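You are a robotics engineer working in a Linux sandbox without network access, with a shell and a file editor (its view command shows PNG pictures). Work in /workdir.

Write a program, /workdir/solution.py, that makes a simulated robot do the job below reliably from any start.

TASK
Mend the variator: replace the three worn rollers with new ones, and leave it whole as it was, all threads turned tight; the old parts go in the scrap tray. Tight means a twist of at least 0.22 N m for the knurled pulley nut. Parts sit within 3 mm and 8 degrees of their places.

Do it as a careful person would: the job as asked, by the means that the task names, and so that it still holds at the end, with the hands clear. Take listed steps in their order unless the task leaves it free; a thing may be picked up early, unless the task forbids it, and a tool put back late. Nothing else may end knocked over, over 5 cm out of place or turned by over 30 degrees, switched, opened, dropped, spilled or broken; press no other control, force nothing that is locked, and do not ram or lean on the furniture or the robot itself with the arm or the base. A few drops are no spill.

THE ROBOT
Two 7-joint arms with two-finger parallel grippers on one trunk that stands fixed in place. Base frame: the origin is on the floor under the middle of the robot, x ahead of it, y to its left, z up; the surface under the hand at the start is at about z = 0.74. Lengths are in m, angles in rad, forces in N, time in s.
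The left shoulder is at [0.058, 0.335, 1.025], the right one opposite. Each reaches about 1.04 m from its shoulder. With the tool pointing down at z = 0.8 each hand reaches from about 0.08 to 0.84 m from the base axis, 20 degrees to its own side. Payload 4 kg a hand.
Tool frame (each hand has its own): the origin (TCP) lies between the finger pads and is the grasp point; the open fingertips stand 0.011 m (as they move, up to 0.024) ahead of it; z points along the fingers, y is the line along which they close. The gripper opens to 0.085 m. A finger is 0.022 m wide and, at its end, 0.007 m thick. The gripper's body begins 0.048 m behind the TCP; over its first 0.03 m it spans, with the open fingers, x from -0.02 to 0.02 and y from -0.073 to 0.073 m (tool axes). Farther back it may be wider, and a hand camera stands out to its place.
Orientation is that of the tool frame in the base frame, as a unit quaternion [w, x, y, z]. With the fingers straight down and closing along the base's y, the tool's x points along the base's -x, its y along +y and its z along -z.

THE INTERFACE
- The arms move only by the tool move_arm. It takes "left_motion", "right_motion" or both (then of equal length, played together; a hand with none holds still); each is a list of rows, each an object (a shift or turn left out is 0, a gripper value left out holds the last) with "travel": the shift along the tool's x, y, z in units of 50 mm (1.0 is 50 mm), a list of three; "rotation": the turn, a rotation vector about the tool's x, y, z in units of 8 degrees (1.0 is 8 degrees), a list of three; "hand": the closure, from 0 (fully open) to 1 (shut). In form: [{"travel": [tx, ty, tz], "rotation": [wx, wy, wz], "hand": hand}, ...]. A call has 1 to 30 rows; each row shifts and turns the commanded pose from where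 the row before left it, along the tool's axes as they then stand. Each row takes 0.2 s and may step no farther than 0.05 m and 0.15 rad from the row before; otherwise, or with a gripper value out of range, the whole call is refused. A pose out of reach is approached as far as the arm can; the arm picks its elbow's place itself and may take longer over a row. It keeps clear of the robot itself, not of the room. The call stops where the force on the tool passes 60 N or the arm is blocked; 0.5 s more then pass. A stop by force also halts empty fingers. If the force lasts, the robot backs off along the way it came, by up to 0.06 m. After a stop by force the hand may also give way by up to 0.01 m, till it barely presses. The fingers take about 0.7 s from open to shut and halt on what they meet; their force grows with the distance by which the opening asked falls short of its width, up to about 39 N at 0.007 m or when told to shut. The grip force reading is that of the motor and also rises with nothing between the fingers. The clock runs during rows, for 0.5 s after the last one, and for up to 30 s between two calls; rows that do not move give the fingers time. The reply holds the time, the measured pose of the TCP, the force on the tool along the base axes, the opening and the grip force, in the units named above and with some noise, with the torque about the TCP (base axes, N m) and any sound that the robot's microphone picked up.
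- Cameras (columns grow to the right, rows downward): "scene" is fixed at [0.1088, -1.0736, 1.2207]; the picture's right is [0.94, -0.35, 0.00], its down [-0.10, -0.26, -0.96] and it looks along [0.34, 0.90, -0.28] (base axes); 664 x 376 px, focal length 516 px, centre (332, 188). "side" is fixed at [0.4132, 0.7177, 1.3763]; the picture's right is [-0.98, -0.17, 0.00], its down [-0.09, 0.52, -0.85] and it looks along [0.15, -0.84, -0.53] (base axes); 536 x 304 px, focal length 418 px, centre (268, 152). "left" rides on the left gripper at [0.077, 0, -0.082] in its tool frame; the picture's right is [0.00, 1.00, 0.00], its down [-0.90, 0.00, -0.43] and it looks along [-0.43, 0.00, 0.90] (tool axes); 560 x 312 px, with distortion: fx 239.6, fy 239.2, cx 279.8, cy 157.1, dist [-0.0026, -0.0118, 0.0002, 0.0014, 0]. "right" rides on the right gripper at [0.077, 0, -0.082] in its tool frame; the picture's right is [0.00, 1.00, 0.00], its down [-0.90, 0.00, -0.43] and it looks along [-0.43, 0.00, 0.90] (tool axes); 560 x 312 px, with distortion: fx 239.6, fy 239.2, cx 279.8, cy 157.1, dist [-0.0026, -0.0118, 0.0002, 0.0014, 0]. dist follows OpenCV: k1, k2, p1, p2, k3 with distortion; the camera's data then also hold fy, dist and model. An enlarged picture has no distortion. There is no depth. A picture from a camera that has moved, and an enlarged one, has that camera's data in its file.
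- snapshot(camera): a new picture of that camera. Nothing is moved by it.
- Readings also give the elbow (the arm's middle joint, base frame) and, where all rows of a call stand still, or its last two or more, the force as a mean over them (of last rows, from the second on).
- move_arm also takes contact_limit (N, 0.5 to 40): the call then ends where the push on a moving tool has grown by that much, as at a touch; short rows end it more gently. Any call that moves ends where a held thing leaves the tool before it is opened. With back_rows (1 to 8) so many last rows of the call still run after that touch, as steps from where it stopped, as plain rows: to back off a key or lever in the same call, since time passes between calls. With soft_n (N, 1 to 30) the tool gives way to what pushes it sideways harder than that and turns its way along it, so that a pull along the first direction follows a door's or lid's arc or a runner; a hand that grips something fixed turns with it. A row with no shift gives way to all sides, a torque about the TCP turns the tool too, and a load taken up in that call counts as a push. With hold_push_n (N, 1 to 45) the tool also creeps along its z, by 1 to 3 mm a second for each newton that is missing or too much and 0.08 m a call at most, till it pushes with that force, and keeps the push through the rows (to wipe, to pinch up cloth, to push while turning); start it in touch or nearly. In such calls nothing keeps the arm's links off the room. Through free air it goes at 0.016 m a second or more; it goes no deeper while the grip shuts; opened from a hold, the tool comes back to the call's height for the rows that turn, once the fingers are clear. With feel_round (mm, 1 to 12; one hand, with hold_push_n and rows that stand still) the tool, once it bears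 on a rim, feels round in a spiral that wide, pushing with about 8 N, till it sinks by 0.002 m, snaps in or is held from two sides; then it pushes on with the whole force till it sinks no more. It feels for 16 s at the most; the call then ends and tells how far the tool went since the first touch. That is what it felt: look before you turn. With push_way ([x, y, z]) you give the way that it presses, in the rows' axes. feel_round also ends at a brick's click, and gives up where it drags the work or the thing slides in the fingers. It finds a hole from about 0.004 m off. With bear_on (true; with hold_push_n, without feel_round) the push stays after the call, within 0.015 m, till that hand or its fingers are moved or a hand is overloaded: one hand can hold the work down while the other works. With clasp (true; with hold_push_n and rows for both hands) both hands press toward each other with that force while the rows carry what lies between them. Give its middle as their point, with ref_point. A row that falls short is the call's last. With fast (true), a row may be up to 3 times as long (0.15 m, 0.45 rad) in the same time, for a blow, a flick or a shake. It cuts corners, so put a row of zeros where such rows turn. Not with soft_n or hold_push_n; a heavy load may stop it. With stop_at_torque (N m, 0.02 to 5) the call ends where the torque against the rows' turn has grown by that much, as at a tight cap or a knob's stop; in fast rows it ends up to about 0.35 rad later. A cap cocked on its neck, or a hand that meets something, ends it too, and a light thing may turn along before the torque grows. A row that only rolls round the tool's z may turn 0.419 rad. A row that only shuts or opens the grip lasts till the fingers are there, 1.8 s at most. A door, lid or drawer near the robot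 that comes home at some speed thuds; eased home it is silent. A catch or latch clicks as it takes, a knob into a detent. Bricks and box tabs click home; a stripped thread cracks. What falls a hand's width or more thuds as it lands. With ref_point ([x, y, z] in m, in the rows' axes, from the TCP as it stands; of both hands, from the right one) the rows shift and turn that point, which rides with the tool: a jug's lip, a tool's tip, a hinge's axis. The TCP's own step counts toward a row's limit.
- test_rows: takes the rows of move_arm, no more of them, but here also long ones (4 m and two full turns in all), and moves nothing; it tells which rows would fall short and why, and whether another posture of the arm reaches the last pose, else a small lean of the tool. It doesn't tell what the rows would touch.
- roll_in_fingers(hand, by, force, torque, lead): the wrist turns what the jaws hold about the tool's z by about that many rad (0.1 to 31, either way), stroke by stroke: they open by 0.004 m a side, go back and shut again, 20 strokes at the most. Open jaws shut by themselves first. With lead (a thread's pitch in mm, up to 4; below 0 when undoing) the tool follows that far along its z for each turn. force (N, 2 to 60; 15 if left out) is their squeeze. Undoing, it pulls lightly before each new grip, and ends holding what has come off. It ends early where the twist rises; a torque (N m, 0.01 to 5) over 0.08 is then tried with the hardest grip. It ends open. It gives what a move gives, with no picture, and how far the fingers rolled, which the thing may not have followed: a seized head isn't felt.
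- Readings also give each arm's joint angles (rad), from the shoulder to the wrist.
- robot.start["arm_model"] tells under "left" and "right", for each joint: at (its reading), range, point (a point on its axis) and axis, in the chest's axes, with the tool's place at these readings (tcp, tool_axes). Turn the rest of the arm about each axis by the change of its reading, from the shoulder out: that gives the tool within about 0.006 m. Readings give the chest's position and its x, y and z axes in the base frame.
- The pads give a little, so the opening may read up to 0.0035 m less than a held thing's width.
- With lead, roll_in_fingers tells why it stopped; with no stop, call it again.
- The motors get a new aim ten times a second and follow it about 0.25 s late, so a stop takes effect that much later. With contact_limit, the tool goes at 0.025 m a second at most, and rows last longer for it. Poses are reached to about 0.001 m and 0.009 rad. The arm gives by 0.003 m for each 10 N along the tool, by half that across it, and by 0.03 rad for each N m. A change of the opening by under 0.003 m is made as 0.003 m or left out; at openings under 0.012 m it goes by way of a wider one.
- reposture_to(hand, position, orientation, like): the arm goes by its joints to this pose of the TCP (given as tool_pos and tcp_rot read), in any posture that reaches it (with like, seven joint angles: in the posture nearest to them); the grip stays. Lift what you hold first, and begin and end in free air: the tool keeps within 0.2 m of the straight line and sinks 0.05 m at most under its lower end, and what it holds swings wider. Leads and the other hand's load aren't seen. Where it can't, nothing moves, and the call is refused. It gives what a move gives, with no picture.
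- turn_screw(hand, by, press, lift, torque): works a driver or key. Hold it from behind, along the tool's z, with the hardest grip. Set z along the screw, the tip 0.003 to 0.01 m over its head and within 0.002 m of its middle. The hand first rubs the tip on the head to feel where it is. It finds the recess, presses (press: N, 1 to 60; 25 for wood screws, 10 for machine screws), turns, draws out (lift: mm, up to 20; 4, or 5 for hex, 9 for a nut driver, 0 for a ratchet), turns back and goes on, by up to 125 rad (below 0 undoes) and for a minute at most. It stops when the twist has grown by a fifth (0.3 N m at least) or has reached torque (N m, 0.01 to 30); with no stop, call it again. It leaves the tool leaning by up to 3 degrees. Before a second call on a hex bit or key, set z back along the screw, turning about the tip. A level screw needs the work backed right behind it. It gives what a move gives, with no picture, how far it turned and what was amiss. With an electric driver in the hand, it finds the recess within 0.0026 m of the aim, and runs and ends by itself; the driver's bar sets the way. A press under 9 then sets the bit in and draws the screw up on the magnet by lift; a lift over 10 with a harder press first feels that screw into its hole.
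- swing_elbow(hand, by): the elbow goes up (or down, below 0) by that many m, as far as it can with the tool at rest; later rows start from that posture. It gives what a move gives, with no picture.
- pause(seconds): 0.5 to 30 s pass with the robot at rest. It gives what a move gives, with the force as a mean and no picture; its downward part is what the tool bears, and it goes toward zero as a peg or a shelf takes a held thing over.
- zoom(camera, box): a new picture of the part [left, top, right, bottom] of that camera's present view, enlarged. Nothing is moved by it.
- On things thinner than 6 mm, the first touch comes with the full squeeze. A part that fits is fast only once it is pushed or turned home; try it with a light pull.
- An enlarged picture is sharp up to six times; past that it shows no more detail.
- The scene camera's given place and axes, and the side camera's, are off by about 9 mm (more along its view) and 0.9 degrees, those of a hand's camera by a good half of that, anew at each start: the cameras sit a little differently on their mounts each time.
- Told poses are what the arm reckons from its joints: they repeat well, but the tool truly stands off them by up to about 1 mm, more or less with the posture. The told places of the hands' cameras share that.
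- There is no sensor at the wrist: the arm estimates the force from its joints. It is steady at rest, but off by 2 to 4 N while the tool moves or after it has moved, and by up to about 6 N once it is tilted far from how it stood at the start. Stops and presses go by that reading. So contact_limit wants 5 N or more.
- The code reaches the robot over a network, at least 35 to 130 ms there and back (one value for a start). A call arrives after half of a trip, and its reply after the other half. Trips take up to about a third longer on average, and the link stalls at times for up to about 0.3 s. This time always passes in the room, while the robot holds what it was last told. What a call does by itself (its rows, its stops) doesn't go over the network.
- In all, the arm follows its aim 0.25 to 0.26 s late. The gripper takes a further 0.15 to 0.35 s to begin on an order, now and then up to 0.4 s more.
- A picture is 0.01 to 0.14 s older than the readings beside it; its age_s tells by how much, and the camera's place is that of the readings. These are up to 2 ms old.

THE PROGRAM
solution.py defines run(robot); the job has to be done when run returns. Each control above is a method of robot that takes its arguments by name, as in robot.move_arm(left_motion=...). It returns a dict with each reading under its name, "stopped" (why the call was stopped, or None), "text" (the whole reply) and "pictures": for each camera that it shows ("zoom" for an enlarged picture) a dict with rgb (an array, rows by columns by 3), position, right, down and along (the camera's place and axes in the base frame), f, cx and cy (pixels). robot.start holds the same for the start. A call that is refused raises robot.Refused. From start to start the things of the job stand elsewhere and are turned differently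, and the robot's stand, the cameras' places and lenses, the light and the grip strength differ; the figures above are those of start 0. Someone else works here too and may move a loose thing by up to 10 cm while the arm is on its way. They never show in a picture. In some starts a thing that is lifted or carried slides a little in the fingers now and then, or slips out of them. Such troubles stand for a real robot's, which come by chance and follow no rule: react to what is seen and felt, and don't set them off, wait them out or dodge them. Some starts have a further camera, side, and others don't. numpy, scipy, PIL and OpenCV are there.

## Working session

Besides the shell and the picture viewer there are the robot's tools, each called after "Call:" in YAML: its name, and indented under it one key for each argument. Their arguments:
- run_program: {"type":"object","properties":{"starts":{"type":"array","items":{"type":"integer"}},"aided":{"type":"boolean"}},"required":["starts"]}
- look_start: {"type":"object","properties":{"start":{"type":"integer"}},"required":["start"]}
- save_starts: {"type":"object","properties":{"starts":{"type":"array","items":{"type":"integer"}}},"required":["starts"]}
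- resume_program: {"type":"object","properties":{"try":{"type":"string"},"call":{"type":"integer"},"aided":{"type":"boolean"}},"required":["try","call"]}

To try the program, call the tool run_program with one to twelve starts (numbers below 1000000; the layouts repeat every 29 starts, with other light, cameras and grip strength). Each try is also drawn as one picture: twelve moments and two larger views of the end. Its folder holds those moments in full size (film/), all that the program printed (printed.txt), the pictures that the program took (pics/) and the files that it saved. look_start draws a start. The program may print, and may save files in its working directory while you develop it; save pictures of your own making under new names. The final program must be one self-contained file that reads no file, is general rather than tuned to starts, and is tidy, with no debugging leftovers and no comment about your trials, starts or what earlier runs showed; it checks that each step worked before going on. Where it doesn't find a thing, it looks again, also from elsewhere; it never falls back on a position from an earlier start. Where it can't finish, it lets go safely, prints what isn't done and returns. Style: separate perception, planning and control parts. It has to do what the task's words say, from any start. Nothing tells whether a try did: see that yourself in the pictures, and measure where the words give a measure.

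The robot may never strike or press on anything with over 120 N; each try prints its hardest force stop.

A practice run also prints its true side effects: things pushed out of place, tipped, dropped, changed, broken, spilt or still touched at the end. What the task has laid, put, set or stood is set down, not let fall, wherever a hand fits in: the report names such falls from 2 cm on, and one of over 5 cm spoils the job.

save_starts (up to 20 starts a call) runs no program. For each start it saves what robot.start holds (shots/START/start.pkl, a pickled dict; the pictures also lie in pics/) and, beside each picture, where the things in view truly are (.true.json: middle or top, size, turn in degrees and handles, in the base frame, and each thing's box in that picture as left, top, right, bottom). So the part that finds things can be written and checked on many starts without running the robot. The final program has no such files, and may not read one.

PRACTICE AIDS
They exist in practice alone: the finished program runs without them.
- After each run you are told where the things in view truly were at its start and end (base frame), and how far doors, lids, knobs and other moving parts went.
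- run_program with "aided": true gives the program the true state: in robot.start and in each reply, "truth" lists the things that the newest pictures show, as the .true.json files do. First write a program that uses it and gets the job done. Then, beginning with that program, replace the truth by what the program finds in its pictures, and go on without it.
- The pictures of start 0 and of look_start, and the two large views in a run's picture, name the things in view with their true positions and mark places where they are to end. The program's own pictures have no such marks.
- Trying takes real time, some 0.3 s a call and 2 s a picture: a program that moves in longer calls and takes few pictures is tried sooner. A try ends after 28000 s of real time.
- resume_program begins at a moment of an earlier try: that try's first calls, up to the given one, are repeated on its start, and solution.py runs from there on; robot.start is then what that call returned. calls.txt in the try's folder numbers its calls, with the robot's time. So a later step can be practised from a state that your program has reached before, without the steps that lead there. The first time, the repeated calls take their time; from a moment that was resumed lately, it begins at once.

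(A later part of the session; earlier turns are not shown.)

```bash
cd /workdir && cat src/a_geom.py src/c_plan.py
```

```text
"""Mend the variator: take off nut and ramp plate, swap the worn rollers for new ones, close it up tight.

The file has five parts: geometry, perception, planning, control and the job itself.
Lengths are in metres, angles in radians, forces in newtons.
"""
from collections import Counter
from contextlib import suppress
from dataclasses import dataclass
from functools import lru_cache
from itertools import product

import cv2
import numpy as np
from scipy import ndimage
from scipy.spatial.transform import Rotation

# ======================================================================================
# Geometry: the shapes of the parts and of the hand
# ======================================================================================

BENCH_Z = 0.74

# The variator. Its frame lies in the middle of its foot, with x toward a guide post.
FOOT_HALF, FOOT_TOP = 0.070, 0.009
BOLT_AT, BOLT_R, BOLT_TOP = 0.0596, 0.0051, 0.014
RIM_R, RIM_INNER_R, RIM_BOTTOM, RIM_TOP = 0.0623, 0.0583, 0.044, 0.0597
WALL_INNER, WALL_OUTER, WALL_TOP = 0.0097, 0.0127, 0.059
BOSS_R, BOSS_TOP = 0.013, 0.074
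SHAFT_R, STUD_R, STUD_TOP = 0.008, 0.005, 0.1035
POST_AT, POST_TOP = 0.055, 0.083
POST_ANGLES = np.radians([0, 120, 240])
SLOT_ANGLES = np.radians([30, 90, 150, 210, 270, 330])
SLOT_AT, SLOT_Z = 0.038, 0.0614

# The ramp plate and the nut. Their frames lie in the middle of their undersides.
PLATE_R, PLATE_TOP = 0.0575, 0.003
SLIDE_FROM, SLIDE_TO, SLIDE_HALF, SLIDE_TOP = 0.0444, 0.058, 0.0076, 0.0053
HUB_R, BORE_R, HUB_TOP = 0.0157, 0.0085, 0.017
NUT_R, NUT_HOLE_R, NUT_TOP = 0.0168, 0.00635, 0.014
NUT_SEAT = BOSS_TOP + HUB_TOP
THREAD_PITCH, THREAD_LENGTH = 0.00125, 0.008

# A roller's frame lies in its middle, with z along its axis.
ROLLER_R, ROLLER_HALF, CORE_R = 0.0115, 0.009, 0.0073
TRAY_HALF, TRAY_TOP, TRAY_FLOOR = np.array([0.065, 0.045]), 0.028, 0.004
CRADLE_TOP = 0.010
LEAFLET_SLOPE = np.radians(57)

FULL_OPENING = 0.085
UP = np.array([0.0, 0.0, 1.0])
FINGERS_DOWN = np.diag([-1.0, 1.0, -1.0])


class Trouble(Exception):
    """A step did not work."""


def rotation(vector):
    return cv2.Rodrigues(np.array(vector, float))[0]


def rotation_vector(matrix):
    return Rotation.from_matrix(matrix).as_rotvec()


def unit(vector):
    return vector / np.linalg.norm(vector, axis=-1, keepdims=True)


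def heading(angle):
    return np.array([np.cos(angle), np.sin(angle), 0.0])


def bearing(vector):
    return np.arctan2(vector[1], vector[0])


def wrapped(angle, period=2 * np.pi):
    return (angle + period / 2) % period - period / 2


def apart(a, b):
    """Horizontal distance."""
    return np.linalg.norm((np.asarray(a)[..., :2] - np.asarray(b)[..., :2]), axis=-1)


def attitude(yaw):
    """The tool pointing down, turned by yaw."""
    return rotation(yaw * UP) @ FINGERS_DOWN


def tilt_and_yaw(matrix):
    """Splits a tool attitude into the shortest tilt from straight down and a yaw."""
    axis = np.cross(-UP, matrix[:, 2])
    size = np.linalg.norm(axis)
    tilt = axis * (np.arctan2(size, -matrix[2, 2]) / size) if size > 1e-9 else axis
    return tilt, bearing(-(rotation(-tilt) @ matrix)[:, 0])


class Pose:
    """A place p and an attitude R."""

    def __init__(self, p=(0, 0, 0), R=None):
        self.p = np.array(p, float)
        self.R = np.eye(3) if R is None else R

    @classmethod
    def upright(cls, p, yaw=0.0):
        return cls(p, rotation(yaw * UP))

    @property
    def yaw(self):
        return bearing(self.R[:, 0])

    @property
    def tilt(self):
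        """The angle of z from the vertical, either way up."""
        return np.arccos(min(1.0, abs(self.R[2, 2])))

    def __call__(self, points):
        return np.asarray(points, float) @ self.R.T + self.p

    def __matmul__(self, other):
        return Pose(self(other.p), self.R @ other.R)

    def local(self, points):
        return (np.asarray(points, float) - self.p) @ self.R

    def inverse(self):
        return Pose(-self.p @ self.R, self.R.T)

    def shifted(self, shift):
        return Pose(self.p + shift, self.R)

    def nudged(self, step, axes=np.eye(3)):
        """Shifted by step[:3] and turned by step[3:], both taken along the given axes."""
        return Pose(self.p + axes @ step[:3], rotation(axes @ step[3:]) @ self.R)


@dataclass
class Solid:
    """A box, or with is_round a cylinder about its z."""
    pose: Pose
    half: np.ndarray
    is_round: bool = False

    @classmethod
    def box(cls, low, high):
        low, high = np.array(low, float), np.array(high, float)
        return cls(Pose((low + high) / 2), abs(high - low) / 2)

    @classmethod
    def drum(cls, radius, bottom, top):
        return cls(Pose((bottom + top) / 2 * UP), np.array([radius, radius, (top - bottom) / 2]), True)

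    def at(self, frame):
        return Solid(frame @ self.pose, self.half, self.is_round)

    def gap(self, points):
        """Distance from the surface, below zero inside."""
        q = abs(self.pose.local(points))
        if self.is_round:
            q = np.stack([np.hypot(q[:, 0], q[:, 1]), q[:, 2]], 1) - self.half[1:]
        else:
            q = q - self.half

    def corners(self, margin=0.0):
        if self.is_round:
            shape = [heading(a) + z * UP for z in (-1, 1) for a in np.arange(32) * np.pi / 16]
        else:
            shape = list(product((-1, 1), repeat=3))
        return self.pose(np.array(shape) * (self.half + margin))

    def skin(self, spacing):
        """Points spread over the surface."""
        if self.is_round:
            return self.corners()
        sides = [np.linspace(-1, 1, int(2 * h / spacing) + 2) for h in self.half]
        grid = np.array(list(product(*sides)))
        return self.pose(grid[abs(grid).max(1) > 0.999] * self.half)


def placed(solids, frame):
    return [solid.at(frame) for solid in solids]


ROLLER_SOLID = Solid.drum(ROLLER_R, -ROLLER_HALF, ROLLER_HALF)
TRAY_SOLID = Solid.box([*-TRAY_HALF, 0], [*TRAY_HALF, TRAY_TOP])
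TRAY_WALLS = [Solid.box([*(s * (TRAY_HALF - 0.004) * w - TRAY_HALF * (1 - w)), 0],
                        [*(s * TRAY_HALF * w + TRAY_HALF * (1 - w)), TRAY_TOP])
              for s in (-1, 1) for w in np.eye(2)]
PART_SOLIDS = {
    "new roller": [ROLLER_SOLID],
    "worn roller": [ROLLER_SOLID],
    "nut": [Solid.drum(NUT_R, 0, NUT_TOP)],
    "plate": [Solid.drum(PLATE_R + 0.001, 0, SLIDE_TOP), Solid.drum(HUB_R, 0, HUB_TOP)],
}
SIZE = {"new roller": 0.015, "worn roller": 0.015, "nut": NUT_R, "plate": PLATE_R}
VARIATOR_SOLIDS = [
    Solid.box([-FOOT_HALF, -FOOT_HALF, 0], [FOOT_HALF, FOOT_HALF, FOOT_TOP]),
    Solid.drum(0.02, 0, RIM_BOTTOM),
    Solid.drum(RIM_R, RIM_BOTTOM, RIM_TOP),
    Solid.drum(BOSS_R, RIM_TOP, BOSS_TOP),
    Solid.drum(SHAFT_R, BOSS_TOP, STUD_TOP),
    *[Solid.drum(0.006, 0, BOLT_TOP).at(Pose([x * BOLT_AT, y * BOLT_AT, 0])) for x, y in product((-1, 1), repeat=2)],
    *[Solid.box([POST_AT - 0.005, -0.0035, RIM_TOP], [POST_AT + 0.006, 0.0035, POST_TOP]).at(Pose.upright([0, 0, 0], a))
      for a in POST_ANGLES],
]


def fingertip(opening):
    """How far the fingertips stand ahead of the TCP: the fingers swing on links."""
    return np.sqrt(0.057 ** 2 - (opening / 2 - 0.0055) ** 2) - 0.0326


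def finger_solids(opening):
    """Pads, their backs, knuckles, links and palm, in the tool frame."""
    tip, y = fingertip(opening), opening / 2
    solids = [Solid.box([-0.02, -0.043, -0.08], [0.02, 0.043, -0.048])]
    for s in (-1, 1):
        solids += [Solid.box([-0.011, s * y, tip - 0.038], [0.011, s * (y + 0.0075), tip]),
                   Solid.box([-0.0075, s * (y + 0.0075), tip - 0.04], [0.0075, s * (y + 0.0135), tip - 0.005]),
                   Solid.box([-0.015, s * y, tip - 0.058], [0.015, s * (y + 0.031), tip - 0.038]),
                   Solid.box([-0.02, s * min(y, 0.02), -0.056], [0.02, s * (y + 0.018), tip - 0.058]),
                   Solid.box([-0.014, s * 0.02, -0.056], [0.014, s * min(y + 0.041, 0.075), tip - 0.058]),
                   Solid.box([-0.014, s * 0.02, -0.098], [0.014, s * max(0.068, y + 0.031), -0.056])]
    return solids


@lru_cache(maxsize=None)
def hand_points(opening):
    """Points on the whole hand, with its camera and wrist, in the tool frame."""
    rest = [Solid.box([-0.06, -0.018, -0.127], [-0.037, 0.018, -0.087]),
            Solid.box([0.069, -0.014, -0.124], [0.104, 0.014, -0.089]),
            Solid.box([0.04, -0.045, -0.175], [0.078, 0.045, -0.145]),
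            Solid.drum(0.038, -0.11, -0.08), Solid.drum(0.046, -0.2, -0.145)]
    return np.vstack([s.skin(0.007 if s.pose.p[2] > -0.03 else 0.012) for s in finger_solids(opening) + rest])


@dataclass(eq=False)
class Part:
    """A loose part: a key of PART_SOLIDS and where it is."""
    kind: str
    pose: Pose

    @property
    def solids(self):
        return placed(PART_SOLIDS[self.kind], self.pose)

    @property
    def middle(self):
        return self.solids[0].pose.p

    @property
    def points(self):
        return np.vstack([solid.corners() for solid in self.solids])


# ======================================================================================
# Planning: poses within reach and clear of everything, and the ways between them
# ======================================================================================

MOST_STRETCH = 0.726        # from the shoulder to the wrist
TWIST_MARGIN = 0.8          # kept from the ends of the last joint
ROW_TURN = 0.13
HOVER = 0.045               # how far the tool stands back from a grasp to look at it
SIGHT = np.array([-np.sin(0.26), 0, np.cos(0.26)])      # from a hand's camera past its fingers, in tool axes
TILTS = np.radians([0, 8, 16, 24, 32, 42])
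ENDS_HOLD = np.array([0.0, 1.0, 0.0])                   # the axis of a roller held by its ends, in tool axes
PLAYS = (0.012, 0.007)                                  # how much wider than a roller the fingers may come in
INWARD = 0.003                                          # how far the fingers keep off a channel's middle
TIP_ABOVE = {"nut": 0.003, "plate": 0.005}              # the fingertips over the underside of a gripped part
WIDTH = {"nut": 2 * NUT_R, "plate": 2 * HUB_R}


@dataclass
class Grasp:
    """Where the tool closes, how wide it comes in, the width that it closes on, and what speaks against it."""
    tool: Pose
    opening: float
    width: float
    cost: float = 0.0

    @property
    def hover(self):
        return self.tool.shifted(-HOVER * self.tool.R[:, 2])


def flat_grasp(part, yaw):
    """Takes the nut, or the plate by its hub, from above."""
    width = WIDTH[part.kind]
    grip = Pose((TIP_ABOVE[part.kind] + fingertip(width)) * UP, attitude(yaw - part.pose.yaw))
    return Grasp(part.pose @ grip, width + 0.013, width)


def round_axis(axis, hold, spins):
    """Tool attitudes that put hold (in tool axes) along axis. A spin of zero gives the most upright one."""
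    def frame(first, second):
        second = unit(second - first * (first @ second))
        return np.stack([first, second, np.cross(first, second)], 1)

    upright = frame(axis, np.array([1e-6, 0, -1])) @ frame(hold, UP).T
    return [rotation(axis * spin) @ upright for spin in spins]


def roller_grasp(centre, matrix, width, play, offset=0.0, past=0.001):
    """Takes a roller that lies offset along the tool's x, with the fingertips that far past its middle."""
    tool = Pose(centre - matrix @ [offset, 0, fingertip(width) - past], matrix)
    return Grasp(tool, width + play, width, 80 * (0.004 - past))


def stations(tool):
    """A pose as six numbers that can be blended: place, tilt and yaw."""
    tilt, yaw = tilt_and_yaw(tool.R)
    return np.array([*tool.p, *tilt[:2], yaw])


def blend(start, end, step):
    """The poses of the rows from one station to another."""
    change = end - start
    count = max(np.linalg.norm(change[:3]) / step, (np.linalg.norm(change[3:5]) + abs(change[5])) / ROW_TURN)
    return [Pose(s[:3], rotation([*s[3:5], 0]) @ attitude(s[5]))
            for s in np.linspace(start, end, int(count) + 2)[1:]]


def line(start, goal, step):
    """The poses of the rows straight to a goal, turning the short way."""
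    start, end = stations(start), stations(goal)
    end[5] = start[5] + wrapped(end[5] - start[5])
    return blend(start, end, step)


class Reach:
    """What one arm can reach with its elbow up."""

    def __init__(self, model, chest):
        self.shoulder, elbow, wrist, tcp = chest([*(model["point"][i] for i in (1, 3, 5)), model["tcp"]])
        self.upper, self.fore, self.hand = np.linalg.norm([elbow - self.shoulder, wrist - elbow, tcp - wrist], axis=1)

    def azimuth(self, point):
        return bearing(point - self.shoulder)

    def to_wrist(self, tool):
        return tool([0, 0, -self.hand]) - self.shoulder

    def limbs(self, tool):
        """The directions of the upper arm and the forearm."""
        wrist = self.to_wrist(tool)
        length, way = np.linalg.norm(wrist), unit(wrist)
        along = (self.upper ** 2 - self.fore ** 2 + length ** 2) / (2 * length)
        elbow = along * way + np.sqrt(max(self.upper ** 2 - along ** 2, 1e-6)) * unit(UP - way * way[2])
        return unit(elbow), unit(wrist - elbow)

    def twist(self, tool):
        """The roll of the last joint, from 0 to 2 pi between its ends."""
        return bearing(-self.limbs(tool)[1] @ tool.R) % (2 * np.pi)

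    def allows(self, tool):
        if not 0.3 < np.linalg.norm(self.to_wrist(tool)) < MOST_STRETCH:
            return False
        upper, fore = self.limbs(tool)
        bend = np.cross(fore, tool.R[:, 2])
        return (fore @ tool.R[:, 2] > -0.35 and bend @ unit(np.cross(upper, fore)) > 0.2
                and abs(self.twist(tool) - np.pi) < np.pi - TWIST_MARGIN)

    def tilted(self, tool, angle, aside=0.0):
        """The tool turned about its TCP to point away from the shoulder, or that far aside from there."""
        return Pose(tool.p, rotation(angle * heading(self.azimuth(tool.p) + aside - np.pi / 2)) @ tool.R)

    def raised(self, tool, height):
        """The tool lifted to the height, and tilted as far as it takes to stay in reach."""
        tool = Pose([*tool.p[:2], max(height, tool.p[2])], tool.R)
        for _ in range(30):
            if np.linalg.norm(self.to_wrist(tool)) < MOST_STRETCH + 0.002:
                break
            tool = self.tilted(tool, 0.02)
        return tool

    def facing(self, point, twist=np.pi):
        """The yaw that gives a hanging tool this twist at the point."""
        return self.azimuth(point) + twist


class Planner:
    """Chooses poses and routes for one arm in the scene."""

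    def __init__(self, scene, reach, eye):
        self.scene, self.reach, self.eye = scene, reach, eye

    def gap(self, points, but=None):
        """How near the points come to anything that stands on the bench."""
        scene = self.scene
        over_cradles = np.hypot(scene.to_cradles(points), np.maximum(points[:, 2] - scene.bench_z - CRADLE_TOP, 0))
        gaps = [0.05, over_cradles.min()]
        for solid in scene.solids(but):
            near = points[(abs(points - solid.pose.p) < np.linalg.norm(solid.half) + 0.05).all(1)]
            gaps.append(solid.gap(near).min(initial=1.0))
        return min(gaps)

    def room(self, poses, opening, held=None, but=None, over_bench=0.0):
        """How near the hand and its load come to anything. The bench counts as that much higher, more for the body."""
        shape = hand_points(round(opening, 3))
        shape = np.vstack([shape, held.points]) if held else shape
        points = np.vstack([pose(shape) for pose in poses])
        lowest = (points[:, 2] - np.tile(0.008 * (shape[:, 2] < -0.02), len(poses))).min()
        return min(self.gap(points, but), lowest - self.scene.bench_z - over_bench)

    def route(self, tool, twist, goal, opening, held, step):
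        """The rows' poses up, across and down to the goal, as low as is safe."""
        swing = self.reach.twist(goal) - twist + wrapped(self.reach.azimuth(goal.p) - self.reach.azimuth(tool.p))
        at_ends = min(0.006, self.room([tool, goal], opening, held) - 0.001)
        for height in self.scene.bench_z + np.arange(0.05, 0.33, 0.015):
            corners = [stations(p) for p in (tool, self.reach.raised(tool, height), self.reach.raised(goal, height), goal)]
            for before, corner, turn in zip(corners, corners[1:], (0, swing, 0)):
                corner[5] = before[5] + turn + wrapped(corner[5] - before[5] - turn)
            legs = list(zip(corners, corners[1:]))
            if (self.room(blend(*legs[1], 0.015), opening, held, over_bench=0.022) > 0.011
                    and self.room(blend(*legs[0], 0.015) + blend(*legs[2], 0.015), opening, held) > at_ends):
                rows = [blend(*leg, step) for leg in legs if abs(leg[1] - leg[0]).max() > 1e-4]
                return [pose for leg in rows for pose in leg + leg[-1:]]
        raise Trouble("there is no clear way for the hand")

    # ---- Where to look from

    def viewpoints(self, point, distance, twists, opening, held=None, tilts=TILTS, depth=0.035, aside=0.0):
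        """For each twist in turn, the least tilted pose from which the camera sees to that depth round the point."""
        for twist in twists:
            for tilt in tilts:
                matrix = self.reach.tilted(Pose(point, attitude(self.reach.facing(point, twist))), tilt, aside).R
                tool = Pose(point - matrix @ (self.eye.mount.p + distance * SIGHT), matrix)
                ray = point + np.outer(np.linspace(depth, distance, 20), -matrix @ SIGHT)
                if (self.reach.allows(tool) and self.room([tool], opening, held, over_bench=0.025) > 0.02
                        and self.gap(ray) > 0.012):
                    yield tool
                    break

    def viewpoint(self, point, distance, twist, opening, held=None, depth=0.035, unlike=None):
        """The pose that sees the point with the twist nearest to the given one, and unlike another pose; or None."""
        twists = sorted(np.linspace(1, 2 * np.pi - 1, 11), key=lambda t: abs(t - twist))
        return next((pose for aside in (0, 0.8, -0.8, 1.6, -1.6)
                     for pose in self.viewpoints(point, distance, twists, opening, held, TILTS, depth, aside)
                     if unlike is None or np.linalg.norm((pose.R - unlike.R) @ SIGHT) > 0.25), None)

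    # ---- Where to grip

    def slot_grasp(self, slot):
        """Holds a roller in its channel, a little inward, where the fingers clear the posts."""
        outward = unit((slot.p - self.scene.variator.p) * [1, 1, 0])
        for lean in np.radians([0, 2, 4, 6, 8]):
            grasps = [roller_grasp(slot.p, matrix, 2 * ROLLER_HALF, 0.005, INWARD * np.sign(matrix[:, 0] @ outward))
                      for sign in (1, -1) for matrix in round_axis(sign * slot.R[:, 2], ENDS_HOLD, (lean, -lean))]
            grasps = [grasp for grasp in grasps if self.reach.allows(grasp.tool) and self.reach.allows(grasp.hover)]
            if grasps:
                return min(grasps, key=lambda grasp: abs(self.reach.twist(grasp.tool) - np.pi))
        raise Trouble("a channel is out of reach")

    def best_grasp(self, part, grasps, least_room):
        """The grasp that is upright and has room, if there is one."""
        best, lowest = None, np.inf
        for grasp in sorted(grasps, key=lambda grasp: grasp.tool.tilt + grasp.cost):
            cost = grasp.tool.tilt + grasp.cost
            if (cost < lowest and grasp.tool.R[2, 2] < -0.65
                    and self.reach.allows(grasp.tool) and self.reach.allows(grasp.hover)):
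                room = self.room(line(grasp.hover, grasp.tool, 0.016), grasp.opening, but=part)
                cost += 60 * max(0.0, 0.008 - room) + 0.05 * abs(self.reach.twist(grasp.tool) - np.pi)
                if room > least_room and cost < lowest:
                    best, lowest = grasp, cost
        return best

    def ends_grasp(self, roller, offset=0.0):
        """Takes a lying roller by its ends, as it must be held to go into a channel."""
        grasps = [roller_grasp(roller.pose.p, matrix, 2 * ROLLER_HALF, play, offset)
                  for sign, play in product((1, -1), PLAYS)
                  for matrix in round_axis(sign * roller.pose.R[:, 2], ENDS_HOLD, np.radians(np.arange(-35, 36, 5)))]
        return self.best_grasp(roller, grasps, 0.003)

    def side_grasp(self, part, slants):
        """Takes a roller or the nut by its round side. With no slant, the fingers come in square to its axis."""
        width = 2 * part.solids[0].half[0]
        grasps = [roller_grasp(part.middle, matrix, width, play, past=past)
                  for sign, slant in product((1, -1), np.radians(slants))
                  for matrix in round_axis(sign * part.pose.R[:, 2], rotation([0, -slant, 0])[:, 0],
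                                           np.radians(np.arange(0, 360, 10))) if matrix[2, 2] < 0
                  for play, past in product(PLAYS, (0.004, 0.001, -0.002)) if past > -0.0035 * abs(np.sin(slant))]
        return self.best_grasp(part, grasps, 0.001)

    def top_grasp(self, part, pitch=0.0):
        """Takes the nut, or the plate by its hub, along its axis or pitched from it."""
        tips = Pose(fingertip(WIDTH[part.kind]) * UP)
        lean = tips @ Pose(-0.011 * np.sin(abs(pitch)) * UP, rotation([0, pitch, 0])) @ tips.inverse()
        grasps = [flat_grasp(part, yaw) for yaw in np.arange(24) * np.pi / 12]
        return self.best_grasp(part, [Grasp(g.tool @ lean, g.opening, g.width) for g in grasps], 0.001)

    def any_grasp(self, part):
        """An upright grasp that lifts the part at all; if there is one, such that it can be laid down properly."""
        if part.kind in WIDTH:
            grasps = [self.top_grasp(part, pitch) for pitch in np.linspace(-0.45, 0.45, 7)]
            grasps += [self.side_grasp(part, (-40, 40))] if part.kind == "nut" and part.pose.tilt > 0.7 else []
        else:
            grasps = [self.ends_grasp(part), self.side_grasp(part, range(-45, 46, 15))]
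            if part.kind == "worn roller" or not any(grasps):
                grasps.append(self.side_grasp(part, (-90, -75, -60, 60, 75)))
        return min(filter(None, grasps), key=lambda grasp: grasp.tool.tilt, default=None)

    # ---- Where to put down

    def resting(self, held, point, tool, opening):
        """Tool poses that rest the held part on the point, the most upright and least turned first."""
        if held.kind in WIDTH:
            flat = rotation((tool @ held.pose).yaw * UP) @ held.pose.R.T
            tilt = tilt_and_yaw(flat)[0]
            matrices = [rotation(turn * UP) @ rotation(-tilt * share) @ flat for turn in np.arange(12) * np.pi / 6
                        for share in ((0, 0.3, 0.6) if held.pose.tilt > 0.3 else (0,))]
        else:
            matrices = [matrix for yaw in np.arange(16) * np.pi / 8
                        for matrix in round_axis(heading(yaw), held.pose.R[:, 2], np.radians(np.arange(-28, 29, 7)))]
            if abs(held.pose.R[2, 2]) > 0.2:
                matrices += [self.reach.tilted(Pose(point, attitude(yaw)), tilt).R
                             for yaw, tilt in product(np.arange(12) * np.pi / 6, TILTS[:5:2])]
        shape = np.vstack([held.points, *(pad.corners(0.001) for pad in finger_solids(opening)[1::6])])
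        poses = [Pose([*(point - matrix @ held.middle)[:2], point[2] - (shape @ matrix[2]).min()], matrix)
                 for matrix in matrices if matrix[2, 2] < -0.6]
        poses = [pose for pose in poses if self.reach.allows(pose) and self.reach.allows(pose.shifted(0.03 * UP))]
        weight = {"nut": 1.5, "plate": 1.5, "new roller": -1.5, "worn roller": -0.3}[held.kind]
        return sorted(poses, key=lambda pose: pose.tilt + 0.04 * abs(self.reach.twist(pose) - self.reach.twist(tool))
                      + 0.06 * abs(self.reach.twist(pose) - np.pi) + weight * (pose @ held.pose).tilt)

    def free_spot(self, held, tool, opening, taker):
        """The tool pose that sets the held part down on bare bench, where the taker's arm can pick it up."""
        scene = self.scene
        radius = PLATE_R if held.kind == "plate" else NUT_R
        points = scene.cells[::4, ::4].reshape(-1, 3) * [1, 1, 0] + scene.bench_z * UP
        free = scene.distance_map(~scene.bare)(points) - radius
        points, free = points[free > 0.012], free[free > 0.012]
        for solid in scene.solids():
            free = np.minimum(free, solid.gap(points + 0.01 * UP) - radius - 0.015)
        for point in scene.shunned:
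            free = np.minimum(free, apart(points, point) - radius - 0.02)
        stretch = apart(points, taker.shoulder)
        cost = (apart(points, scene.variator.p) + 0.3 * apart(points, tool.p) + 6 * np.maximum(0.045 - free, 0)
                + 3 * np.maximum(abs(stretch - 0.56) - 0.08, 0))
        for index in np.argsort(cost)[:400]:
            if free[index] > 0 and abs(stretch[index] - 0.55) < 0.14:
                for pose in self.resting(held, points[index], tool, opening)[:12]:
                    if self.room([pose], opening, over_bench=-0.002) > 0.002:
                        return pose
        raise Trouble(f"there is no free spot for the {held.kind}")

    def tray_spot(self, held, tool, opening):
        """The tool pose that lays the held roller in the tray, clear of its walls and of the others."""
        tray, best, lowest = self.scene.tray, None, np.inf
        for x, y in product(np.linspace(-0.042, 0.042, 7), np.linspace(-0.02, 0.02, 3)):
            point = tray([x, y, TRAY_FLOOR])
            for pose in self.resting(held, point, tool, opening)[:8]:
                if pose.tilt < lowest:
                    room = self.room(line(pose.shifted(0.03 * UP), pose, 0.016), opening, held)
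                    cost = (pose.tilt + 150 * max(0.0, 0.004 - room) + 0.5 * apart(point, tool.p)
                            + sum(apart(point, place) < 0.02 for place in self.scene.shunned))
                    if room > 0.001 and cost < lowest:
                        best, lowest = pose, cost
        if best is None:
            raise Trouble("the tray is out of reach")
        return best
```

```bash
cd /workdir && sed -n 1,420p src/b_percep.py
```

```text
# ======================================================================================
# Perception: pictures, colours, and fits of the known shapes to them
# ======================================================================================

class Eye:
    """A hand camera: its told mount, the error of that mount, and the bench's colour in it.

    fingers is where the camera shows the real tool, from the told one.
    """

    def __init__(self, picture, tool):
        self.told_mount = tool.inverse() @ camera_pose(picture)
        self.error, self.fingers = Pose(), Pose()
        self.calibrated = False
        self.size = np.array(picture["rgb"].shape[1::-1], float)
        self.f, self.centre = picture["f"], np.array([picture["cx"], picture["cy"]])
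        self.bench_colour = commonest_colour(picture["rgb"])

    @property
    def mount(self):
        return self.fingers.inverse() @ self.told_mount

    def box_round(self, tool, point, radius):
        """The part of the present view that shows a ball round the point."""
        q = (tool @ self.mount @ self.error).local(point)
        slant = np.linalg.norm(q) / q[2]
        half = self.size / 2 * np.clip(2 * self.f * radius * slant / q[2] / self.size[1], 0.2, 1)
        middle = np.clip(self.centre + self.f * q[:2] / q[2], half, self.size - half)
        return [float(v) for v in (*(middle - half), *(middle + half))]


def camera_pose(picture):
    u, _, vt = np.linalg.svd(np.stack([picture["right"], picture["down"], picture["along"]], 1))
    return Pose(picture["position"], u @ vt)


def commonest_colour(rgb):
    """The colour of the bench, which fills most of a hand camera's picture."""
    pixels = cv2.blur(rgb.astype(np.float32), (5, 5))[::4, ::4].reshape(-1, 3) + 4
    pixels = pixels[pixels[:, 1] > 45]
    hue = np.log(pixels[:, ::2] / pixels[:, 1:2])
    counts, u, v = np.histogram2d(*hue.T, bins=np.arange(-1, 1, 0.02))
    i, j = np.unravel_index(np.argmax(ndimage.gaussian_filter(counts, 1)), counts.shape)
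    return np.median(pixels[np.linalg.norm(hue - [u[i] + 0.01, v[j] + 0.01], axis=1) < 0.05], 0)


class View:
    """One undistorted picture of a hand camera. Colours are taken relative to the bench's."""

    def __init__(self, picture, eye, tcp, opening):
        """The camera's place is reckoned from the told TCP, which is what the arm is steered by."""
        told_tool = Pose(tcp, camera_pose(picture).R @ eye.told_mount.R.T)
        self.eye, self.opening = eye, opening
        self.told, self.tool = told_tool @ eye.told_mount, told_tool @ eye.fingers
        self.f, self.centre = picture["f"], np.array([picture["cx"], picture["cy"]]) - 0.5
        self.image = (cv2.GaussianBlur(picture["rgb"].astype(np.float32), (0, 0), 0.9) + 4) / eye.bench_colour
        self.shape, self.glare = self.image.shape[:2], picture["rgb"][..., 1] > 225
        log = np.log(self.image)
        self.red, self.blue, self.light = log[..., 0] - log[..., 1], log[..., 2] - log[..., 1], log[..., 1]
        self.hidden = self.cover(placed(finger_solids(opening), self.tool), 0.001 if eye.calibrated else 0.007)

    @property
    def camera(self):
        return self.told @ self.eye.error

    def project(self, points, camera=None):
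        q = (camera or self.camera).local(points)
        return q[..., :2] / np.maximum(q[..., 2:], 0.005) * self.f + self.centre

    def on_level(self, pixel, z):
        """Where the ray through a pixel meets the level z, or None if it does not go down."""
        camera = self.camera
        ray = camera.R @ [*((pixel - self.centre) / self.f), 1]
        return camera.p + ray * (z - camera.p[2]) / ray[2] if ray[2] < -0.1 else None

    def pixel_size(self, point):
        return self.camera.local(point)[2] / self.f

    def cover(self, solids, margin=0.0):
        """The pixels that the solids take up."""
        mask = np.zeros(self.shape, np.uint8)
        for solid in solids:
            pixels = np.clip(self.project(solid.corners(margin)), -9999, 9999)
            cv2.fillConvexPoly(mask, cv2.convexHull(pixels.round().astype(np.int32)), 1)
        return mask > 0

    def hide(self, solids, margin=0.001):
        self.hidden |= self.cover(solids, margin)

    def read(self, image, points):
        """The image's values at the points; zero outside the picture."""
        x, y = np.moveaxis(self.project(points).round().astype(int), -1, 0)
        inside = (x >= 0) & (x < self.shape[1]) & (y >= 0) & (y < self.shape[0])
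        return image[y * inside, x * inside] * inside

    def with_glare(self, mask):
        """The mask together with the glare that borders on it or cuts through it."""
        mask = ndimage.binary_closing(ndimage.binary_opening(mask), iterations=round(self.f / 120))
        return ndimage.binary_propagation(mask, mask=ndimage.binary_dilation(self.glare, iterations=2) | mask)

    def colour(self, name):
        """The pixels that have the colour of the named stuff."""
        red, blue, light = self.red, self.blue, self.light
        grey = (abs(red + 0.12) < 0.13) & (abs(blue - 0.14) < 0.16) & (blue - red > 0.11)
        brassy = blue + 1.5 * red < -0.17
        return ~self.hidden & {
            "bench": lambda: (np.hypot(red, blue) < 0.075) & (light > -0.9),
            "foot": lambda: (abs(red + 0.45) < 0.17) & (abs(blue - 0.35) < 0.15),
            "tray": lambda: (red > 0.45) & (blue < 0.3),
            "cradle": lambda: (abs(red - 0.1) < 0.1) & (abs(blue + 0.24) < 0.13) & ~brassy,
            "paper": lambda: grey & (light > 0.1),
            "plate": lambda: grey,
            "core": lambda: (blue + 1.5 * red < -0.1) & (blue < 0.05) | self.glare,
            "nut": lambda: self.with_glare(brassy & (abs(red) < 0.25) & (abs(blue + 0.5) < 0.4)),
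            "sound roller": lambda: blue < -0.65,
            "new roller": lambda: (blue > 0.5) & (red < -0.25),
            "worn roller": lambda: grey & (light < -0.2),
            "scrap": lambda: (abs(red) < 0.3) & (abs(blue - 0.13) < 0.25),
        }[name]()

    def stuff(self, kind):
        """The pixels that may show a roller of the kind or the nut, with its core."""
        return ndimage.binary_fill_holes(ndimage.binary_closing(ndimage.binary_opening(self.colour(kind))))


def blobs(mask, least=6):
    """The connected pieces of a mask, each as an array of pixels (x, y)."""
    labels, _ = ndimage.label(mask, np.ones((3, 3)))
    pieces = []
    for number, (rows, columns) in enumerate(ndimage.find_objects(labels), 1):
        y, x = np.nonzero(labels[rows, columns] == number)
        if len(x) >= least:
            pieces.append(np.stack([x + columns.start, y + rows.start], 1))
    return pieces


def solve(misfit, spread, softness, rounds=6, start=None):
    """Robust least squares for a small step; spread is each unknown's prior range (0 fixes it)."""
    spread = np.array(spread, float)
    step, free = np.zeros(len(spread)) if start is None else start * (spread > 0), np.flatnonzero(spread)
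    for _ in range(rounds):
        errors = misfit(step)
        slopes = np.stack([(misfit(step + 1e-5 * np.eye(len(step))[i]) - errors) / 1e-5 for i in free], 1)
        weighted = slopes.T / (softness ** 2 + errors ** 2)
        prior = spread[free] ** -2.0
        step[free] -= np.linalg.solve(weighted @ slopes + np.diag(prior), weighted @ errors + prior * step[free])
    return step


# ---- Outlines: parts known by their edges ---------------------------------------------

class Outline:
    """Sample points on a part's level edges, and the discs on its axis that can hide them.

    A row of edges holds a point, its outward direction and its side: 1 if it shows only on the side
    away from the camera, -1 only on the near side, 0 on both.
    """

    def __init__(self, edges, discs):
        self.edges, self.discs = np.vstack(edges), np.array(discs, float).reshape(-1, 2)

    def on(self, other, height):
        """This outline standing on another one at the given height."""
        return Outline([other.edges, self.edges + np.eye(7)[2] * height],
                       np.vstack([other.discs, self.discs + [0, height]]))

    def facing(self, camera):
        """The points that the part itself does not hide from the camera, and the edges' directions there."""
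        points, outward, side = self.edges[:, :3], self.edges[:, 3:6], self.edges[:, 6]
        rays = camera - points
        keep = side * (unit(rays) * outward).sum(1) < 0.03
        for radius, z in self.discs:
            crossing = points + rays * ((z - points[:, 2]) / rays[:, 2])[:, None]
            keep &= (points[:, 2] > z - 1e-4) | (np.hypot(crossing[:, 0], crossing[:, 1]) > radius + 0.0008)
        return points[keep], np.cross(UP, outward[keep])

    def seen(self, view, pose):
        """The points in sight, in the part's frame, with their pixels and the edges' normals there."""
        points, along = self.facing(pose.local(view.camera.p))
        keep = view.read(~view.hidden, pose(points))
        points, along = points[keep], along[keep]
        pixels = view.project(pose(points))
        tangents = unit(view.project(pose(points + 1e-4 * along)) - pixels)
        return points, pixels, tangents[:, ::-1] * [1, -1]


class DrumOutline(Outline):
    """The edges of a roller or the nut, any way up: its silhouette, and the core in the end that shows."""

    def __init__(self, kind, core):
        self.solid, self.core = PART_SOLIDS[kind][0], core

    def facing(self, camera):
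        (radius, _, half), camera = self.solid.half, camera - self.solid.pose.p
        end, graze = np.copysign(half, camera[2]), np.arccos(radius / max(radius, np.hypot(*camera[:2])))
        near_rim, far_rim = circle(radius, end, 40), circle(radius, -end, 40)
        flank = near_rim[:, 3:6] @ heading(bearing(camera)) > np.cos(graze)
        rims = np.vstack([near_rim[flank != (abs(camera[2]) > half)], far_rim[flank],
                          circle(self.core, end, 16)[:16 * (abs(unit(camera)[2]) > 0.35)]])
        count = round(9 * np.hypot(*unit(camera)[:2]))
        sides = [radius * heading(bearing(camera) + s * graze) + half * ((2 * i + 1) / count - 1) * UP
                 for s in (-1, 1) for i in range(count)]
        return (np.vstack([rims[:, :3], *sides]) + self.solid.pose.p,
                np.vstack([np.cross(UP, rims[:, 3:6]), *[UP] * len(sides)]))


def circle(radius, z, count, side=0, centre=(0, 0), start=0.0):
    angles = start + np.arange(count) * 2 * np.pi / count
    return np.array([[*(radius * heading(a) + [*centre, z]), *heading(a), side] for a in angles])


def straight(start, end, z, count, yaw, side=0):
    """An edge from start to end, with the outside on its right, turned by yaw about the axis."""
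    frame, start, end = Pose.upright(z * UP, yaw), np.array([*start, 0]), np.array([*end, 0])
    outward = frame.R @ np.cross(unit(end - start), UP)
    return np.array([[*frame(start + (end - start) * (i + 0.5) / count), *outward, side] for i in range(count)])


def plate_outline():
    rim = np.vstack([circle(PLATE_R, PLATE_TOP, 72, 1), circle(PLATE_R, 0, 72, -1)])
    between_slides = abs(wrapped(np.arctan2(rim[:, 1], rim[:, 0]), 2 * np.pi / 3)) > 0.17
    corners = [(SLIDE_TO, SLIDE_HALF), (SLIDE_FROM, SLIDE_HALF), (SLIDE_FROM, -SLIDE_HALF), (SLIDE_TO, -SLIDE_HALF)]
    slides = [straight(a, b, z, 5, yaw, side) for yaw in POST_ANGLES for a, b in zip(corners, corners[1:])
              for z, side in ((SLIDE_TOP, 1), (PLATE_TOP, -1))]
    return Outline([rim[between_slides], circle(HUB_R, HUB_TOP, 24), circle(BORE_R, HUB_TOP, 24), *slides],
                   [(PLATE_R, 0), (PLATE_R, PLATE_TOP), (HUB_R, HUB_TOP)])


def dish_outline():
    foot = [straight((FOOT_HALF, -0.065), (FOOT_HALF, 0.065), z, 16, k * np.pi / 2, side)
            for k in range(4) for z, side in ((FOOT_TOP, 1), (0, -1))]
    bolts = [circle(BOLT_R, BOLT_TOP, 6, 0, (x * BOLT_AT, y * BOLT_AT), np.pi / 6)
             for x, y in product((-1, 1), repeat=2)]
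    return Outline([*foot, *bolts, circle(RIM_R, RIM_TOP, 60)], [(RIM_R, RIM_TOP - 0.002), (RIM_R, RIM_BOTTOM)])


def inside_outline():
    walls = [straight((start, s * y), (0.055, s * y), WALL_TOP, 5, yaw)
             for yaw in SLOT_ANGLES for s in (-1, 1) for start, y in ((0.026, WALL_OUTER), (0.04, WALL_INNER))]
    return Outline([circle(RIM_INNER_R, RIM_TOP, 60), circle(BOSS_R, BOSS_TOP, 20), circle(STUD_R, STUD_TOP, 20),
                    *walls], [(SHAFT_R, NUT_SEAT), (STUD_R, STUD_TOP)])


PLATE_OUTLINE = plate_outline()
PLATE_RINGS = Outline([circle(PLATE_R, PLATE_TOP, 48), circle(HUB_R, HUB_TOP, 16), circle(BORE_R, HUB_TOP, 16)], [])
NUT_OUTLINE = Outline([circle(NUT_R, NUT_TOP, 48), circle(NUT_HOLE_R, NUT_TOP, 32)],
                      [(NUT_R, 0.0005), (NUT_R, NUT_TOP)])
FLAT_OUTLINES = {"nut": NUT_OUTLINE, "plate": PLATE_OUTLINE}
DRUM_OUTLINES = {kind: DrumOutline(kind, core)
                 for kind, core in (("nut", NUT_HOLE_R), ("new roller", CORE_R), ("worn roller", CORE_R))}
OPEN_OUTLINE = inside_outline().on(dish_outline(), 0)
COVERED_OUTLINE = PLATE_OUTLINE.on(dish_outline(), BOSS_TOP)
WHOLE_OUTLINE = NUT_OUTLINE.on(COVERED_OUTLINE, NUT_SEAT)


@lru_cache(maxsize=4)
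def edge_windows(view, coarse, span):
    """For each direction of an edge and each pixel of the coarsened picture: the edges' strength round that pixel."""
    image = cv2.resize(np.sqrt(view.image), None, fx=1 / coarse, fy=1 / coarse, interpolation=cv2.INTER_AREA)
    dx, dy = cv2.Sobel(image, -1, 1, 0) / 8, cv2.Sobel(image, -1, 0, 1) / 8
    across = np.array([np.linalg.norm(dx * np.cos(a) + dy * np.sin(a), axis=2) for a in np.arange(12) * np.pi / 12])
    strength = np.maximum(across - 1.5 * np.roll(across, 6, 0), 0)
    strength = ndimage.gaussian_filter(strength / (strength + 0.03), (0, 0.7, 0.7))
    return np.lib.stride_tricks.sliding_window_view(
        np.pad(strength, ((0, 0), (span, span + 1), (span, span + 1))), (2 * span + 1,) * 2, (1, 2))


def match_outline(view, outline, guess, reach, yaws=(0.0,), depths=(0.0,)):
    """Slides the outline over the picture; gives the pose that lies best on its edges, and a score."""
    coarse = round(max(1.0, reach / view.pixel_size(guess.p) / 24), 1)
    span = int(np.ceil(reach / view.pixel_size(guess.p) / coarse))
    windows = edge_windows(view, coarse, span)
    camera, best = view.camera, (0.0, guess)
    for yaw, depth in product(yaws, depths):
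        pose = Pose(guess.p + depth * unit(guess.p - camera.p), guess.R @ rotation(yaw * UP))
        _, pixels, normals = outline.seen(view, pose)
        if len(pixels) < 20:
            continue
        x, y = ((pixels + 0.5) / coarse).astype(int).T
        kind = np.round(np.arctan2(normals[:, 1], normals[:, 0]) / np.pi * len(windows)).astype(int) % len(windows)
        scores = windows[kind, y, x].mean(0)
        row, column = np.unravel_index(np.argmax(scores), scores.shape)
        if scores[row, column] > best[0]:
            shift = camera.R @ [column - span, row - span, 0] * coarse * view.pixel_size(pose.p)
            best = scores[row, column], pose.shifted(shift)
    return best[1], best[0]


def find_edges(view, outline, pose, span):
    """For the outline's points in sight: the points, the nearest strong edge, its normal, and if there is one."""
    points, pixels, normals = outline.seen(view, pose)
    steps = np.arange(-span - 0.5, span + 0.6, 0.5)
    lines = pixels[:, None] + normals[:, None] * steps[:, None]
    lines = np.stack([lines + k * normals[:, None, ::-1] * [1, -1] for k in (-1.2, 0, 1.2)])
    profiles = np.stack([ndimage.map_coordinates(view.image[..., c], [lines[..., 1], lines[..., 0]], order=1,
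                                                 mode="nearest").mean(0) for c in range(3)], -1)
    slope = np.linalg.norm(profiles[:, 2:] - profiles[:, :-2], axis=-1)
    peaks = (slope[:, 1:-1] >= slope[:, :-2]) & (slope[:, 1:-1] > slope[:, 2:])
    merit = peaks * np.sqrt(slope[:, 1:-1]) * np.exp(-(steps[2:-2] / span) ** 2)
    rows, i = np.arange(len(points)), np.argmax(merit, 1)
    before, top, after = slope[rows, i], slope[rows, i + 1], slope[rows, i + 2]
    offset = steps[i + 2] + 0.25 * np.clip((after - before) / np.maximum(2 * top - before - after, 1e-6), -2, 2)
    return points, pixels + normals * offset[:, None], normals, peaks[rows, i] & (top > 0.025)


def edge_misfit(view, edges, pose, camera=None):
    points, found, normals, good = edges
    return ((view.project(pose(points), camera) - found) * normals).sum(1)[good]


def agreement(views, outline, pose):
    """The share of the outline's points in sight that lie on an edge."""
    hits = total = 0
    for view in views:
        edges = find_edges(view, outline, pose, 3)
        hits += (abs(edge_misfit(view, edges, pose)) < max(1.0, 0.0004 / view.pixel_size(pose.p))).sum()
        total += len(edges[0])
    return hits / max(total, 30)


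def fit_outline(views, outline, guess, spread, start=None, axes=np.eye(3)):
    """Refines a pose on the pictures' edges. spread says how far it may be from the guess."""
    pose = start or guess
    for span in (6, 4, 3, 2.5):
        edges = [find_edges(view, outline, pose, span) for view in views]
        base = np.r_[(pose.p - guess.p) @ axes, rotation_vector(pose.R @ guess.R.T) @ axes]
        step = solve(lambda s: np.concatenate([edge_misfit(v, e, guess.nudged(s, axes)) for v, e in zip(views, edges)]),
                     spread, span / 3, start=base)
        pose = guess.nudged(step, axes)
    return pose


def calibrate(views, outline, sightings):
    """Finds the camera's true mount and the variator's pose from pictures of it from several sides.

    sightings are the variator's poses as each picture alone shows it. Gives the pose and its agreement.
    """
    eye = views[0].eye
    edges = [find_edges(view, outline, pose, 3) for view, pose in zip(views, sightings)]
    guess = Pose.upright([*np.mean([pose.p[:2] for pose in sightings], 0), BENCH_Z], sightings[0].yaw)
    spread = [0.05, 0.05, 0.0006, 0, 0, 0.1] + [0.008] * 3 + [0.012] * 3

    def misfit(step):
        pose, error = guess.nudged(step[:6]), Pose().nudged(step[6:])
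        return np.concatenate([edge_misfit(v, e, pose, v.told @ error) for v, e in zip(views, edges)])

    step = None
    for softness in (20, 4, 2, 1.5, 1.5):
        step = solve(misfit, spread, softness, start=step)
        pose, eye.error = guess.nudged(step[:6]), Pose().nudged(step[6:])
        if softness < 4:
            edges = [find_edges(view, outline, pose, 3) for view in views]
    return pose, min(agreement([view], outline, pose) for view in views)


def spot_variator(view):
    """The likeliest place of the variator in a wide view, and its score. Its foot borders on bench, not on paper."""
    best, bench, paper = (None, 0.0), view.colour("bench"), view.colour("paper")
    for blob in blobs(ndimage.binary_dilation(view.colour("foot"), iterations=6), 400):
        middle, (x, y) = view.on_level(blob.mean(0), BENCH_Z + FOOT_TOP), blob.T
        if middle is None or not 0.2 < np.hypot(*middle[:2]) < 1.0 or bench[y, x].sum() < 2 * paper[y, x].sum() + 30:
            continue
        guess = Pose([*middle[:2], BENCH_Z])
        pose, score = match_outline(view, WHOLE_OUTLINE, guess, 0.07, np.radians(np.arange(0, 90, 6)), (-0.01, 0.01))
        if score > best[1]:
            best = Pose.upright(view.on_level(view.project(pose.p), BENCH_Z), pose.yaw), score
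    return best


def sight_variator(view, outline, guess):
    """The variator's pose as one near picture shows it, even if the camera's mount is off."""
    quarters = np.arange(4) * np.pi / 2
    rough, _ = match_outline(view, outline, guess, 0.045, np.add.outer(quarters, np.linspace(-0.08, 0.08, 5)).flat,
                             np.linspace(-0.024, 0.024, 5))
    poses = []
    for depth in np.linspace(-0.024, 0.024, 7):
        pose, _ = match_outline(view, outline, rough, 0.012, np.add.outer(quarters, (-0.03, 0, 0.03)).flat, [depth])
        poses.append(fit_outline([view], outline, pose, [0.01, 0.01, 0.01, 0.015, 0.015, 0.03]))
    return max(poses, key=lambda pose: agreement([view], outline, pose))


def sight_fingers(view):
    """Where the real tool stands from the one that the view was taken for; None if its fingertips do not show."""
    inner, tip = view.opening / 2 + 0.0002, Pose((fingertip(view.opening) - 0.0012) * UP)
    outline = Outline([edge for s in (-1, 1) for edge in (
        straight((0.0087, s * (inner + 0.0015)), (0.0087, s * (inner + 0.006)), 0, 6, 0),
        straight((0.0067, s * inner), (-0.009, s * inner), 0, 12, 0))], [])
    view.hidden[:] = False
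    guess = view.tool @ tip
    pose, _ = match_outline(view, outline, guess, 0.004, depths=np.linspace(-0.005, 0.005, 11))
    pose = fit_outline([view], outline, guess, [0.002, 0.002, 0.002, 0, 0, 0], pose, view.tool.R)
    return Pose(guess.local(pose.p)) if agreement([view], outline, pose) > 0.75 else None


def on_axis(view, kind, seat):
    """The pose of the nut or the plate on the shaft, where it can only rise and turn; None if it is not there."""
    outline, turn = FLAT_OUTLINES[kind], 0.02 * (kind == "plate")
    poses = [fit_outline([view], outline, seat.shifted(rise * UP), [0.0002, 0.0002, 0.003, 0, 0, turn])
             for rise in np.arange(0, 0.018, 0.002)]
    pose = max(poses, key=lambda p: agreement([view], outline, p))
    return Pose([*seat.p[:2], pose.p[2]], pose.R) if agreement([view], outline, pose) > 0.45 else None


# ---- Silhouettes: rollers and the tray, known by their colour --------------------------

DIRECTIONS = np.array([heading(a)[:2] for a in np.arange(32) * np.pi / 16])


def silhouette(view, part):
    """The pixels of the part's colour round its place, or None."""
    radius = SIZE[part.kind] / view.pixel_size(part.middle)
    near = [blob for blob in blobs(ndimage.binary_opening(view.colour(part.kind)), 0.07 * radius ** 2)
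            if np.linalg.norm(blob - view.project(part.middle), axis=1).min() < 0.8 * radius]
    return max(near, key=len) if near else None


def fit_silhouette(sightings, corners, guess, spread, axes=np.eye(3), directions=DIRECTIONS):
    """Fits a convex shape to its silhouettes, given as (view, pixels). Gives the pose and the misfit in metres."""
    extents = [(pixels @ directions.T).max(0) + 0.5 for _, pixels in sightings]
```

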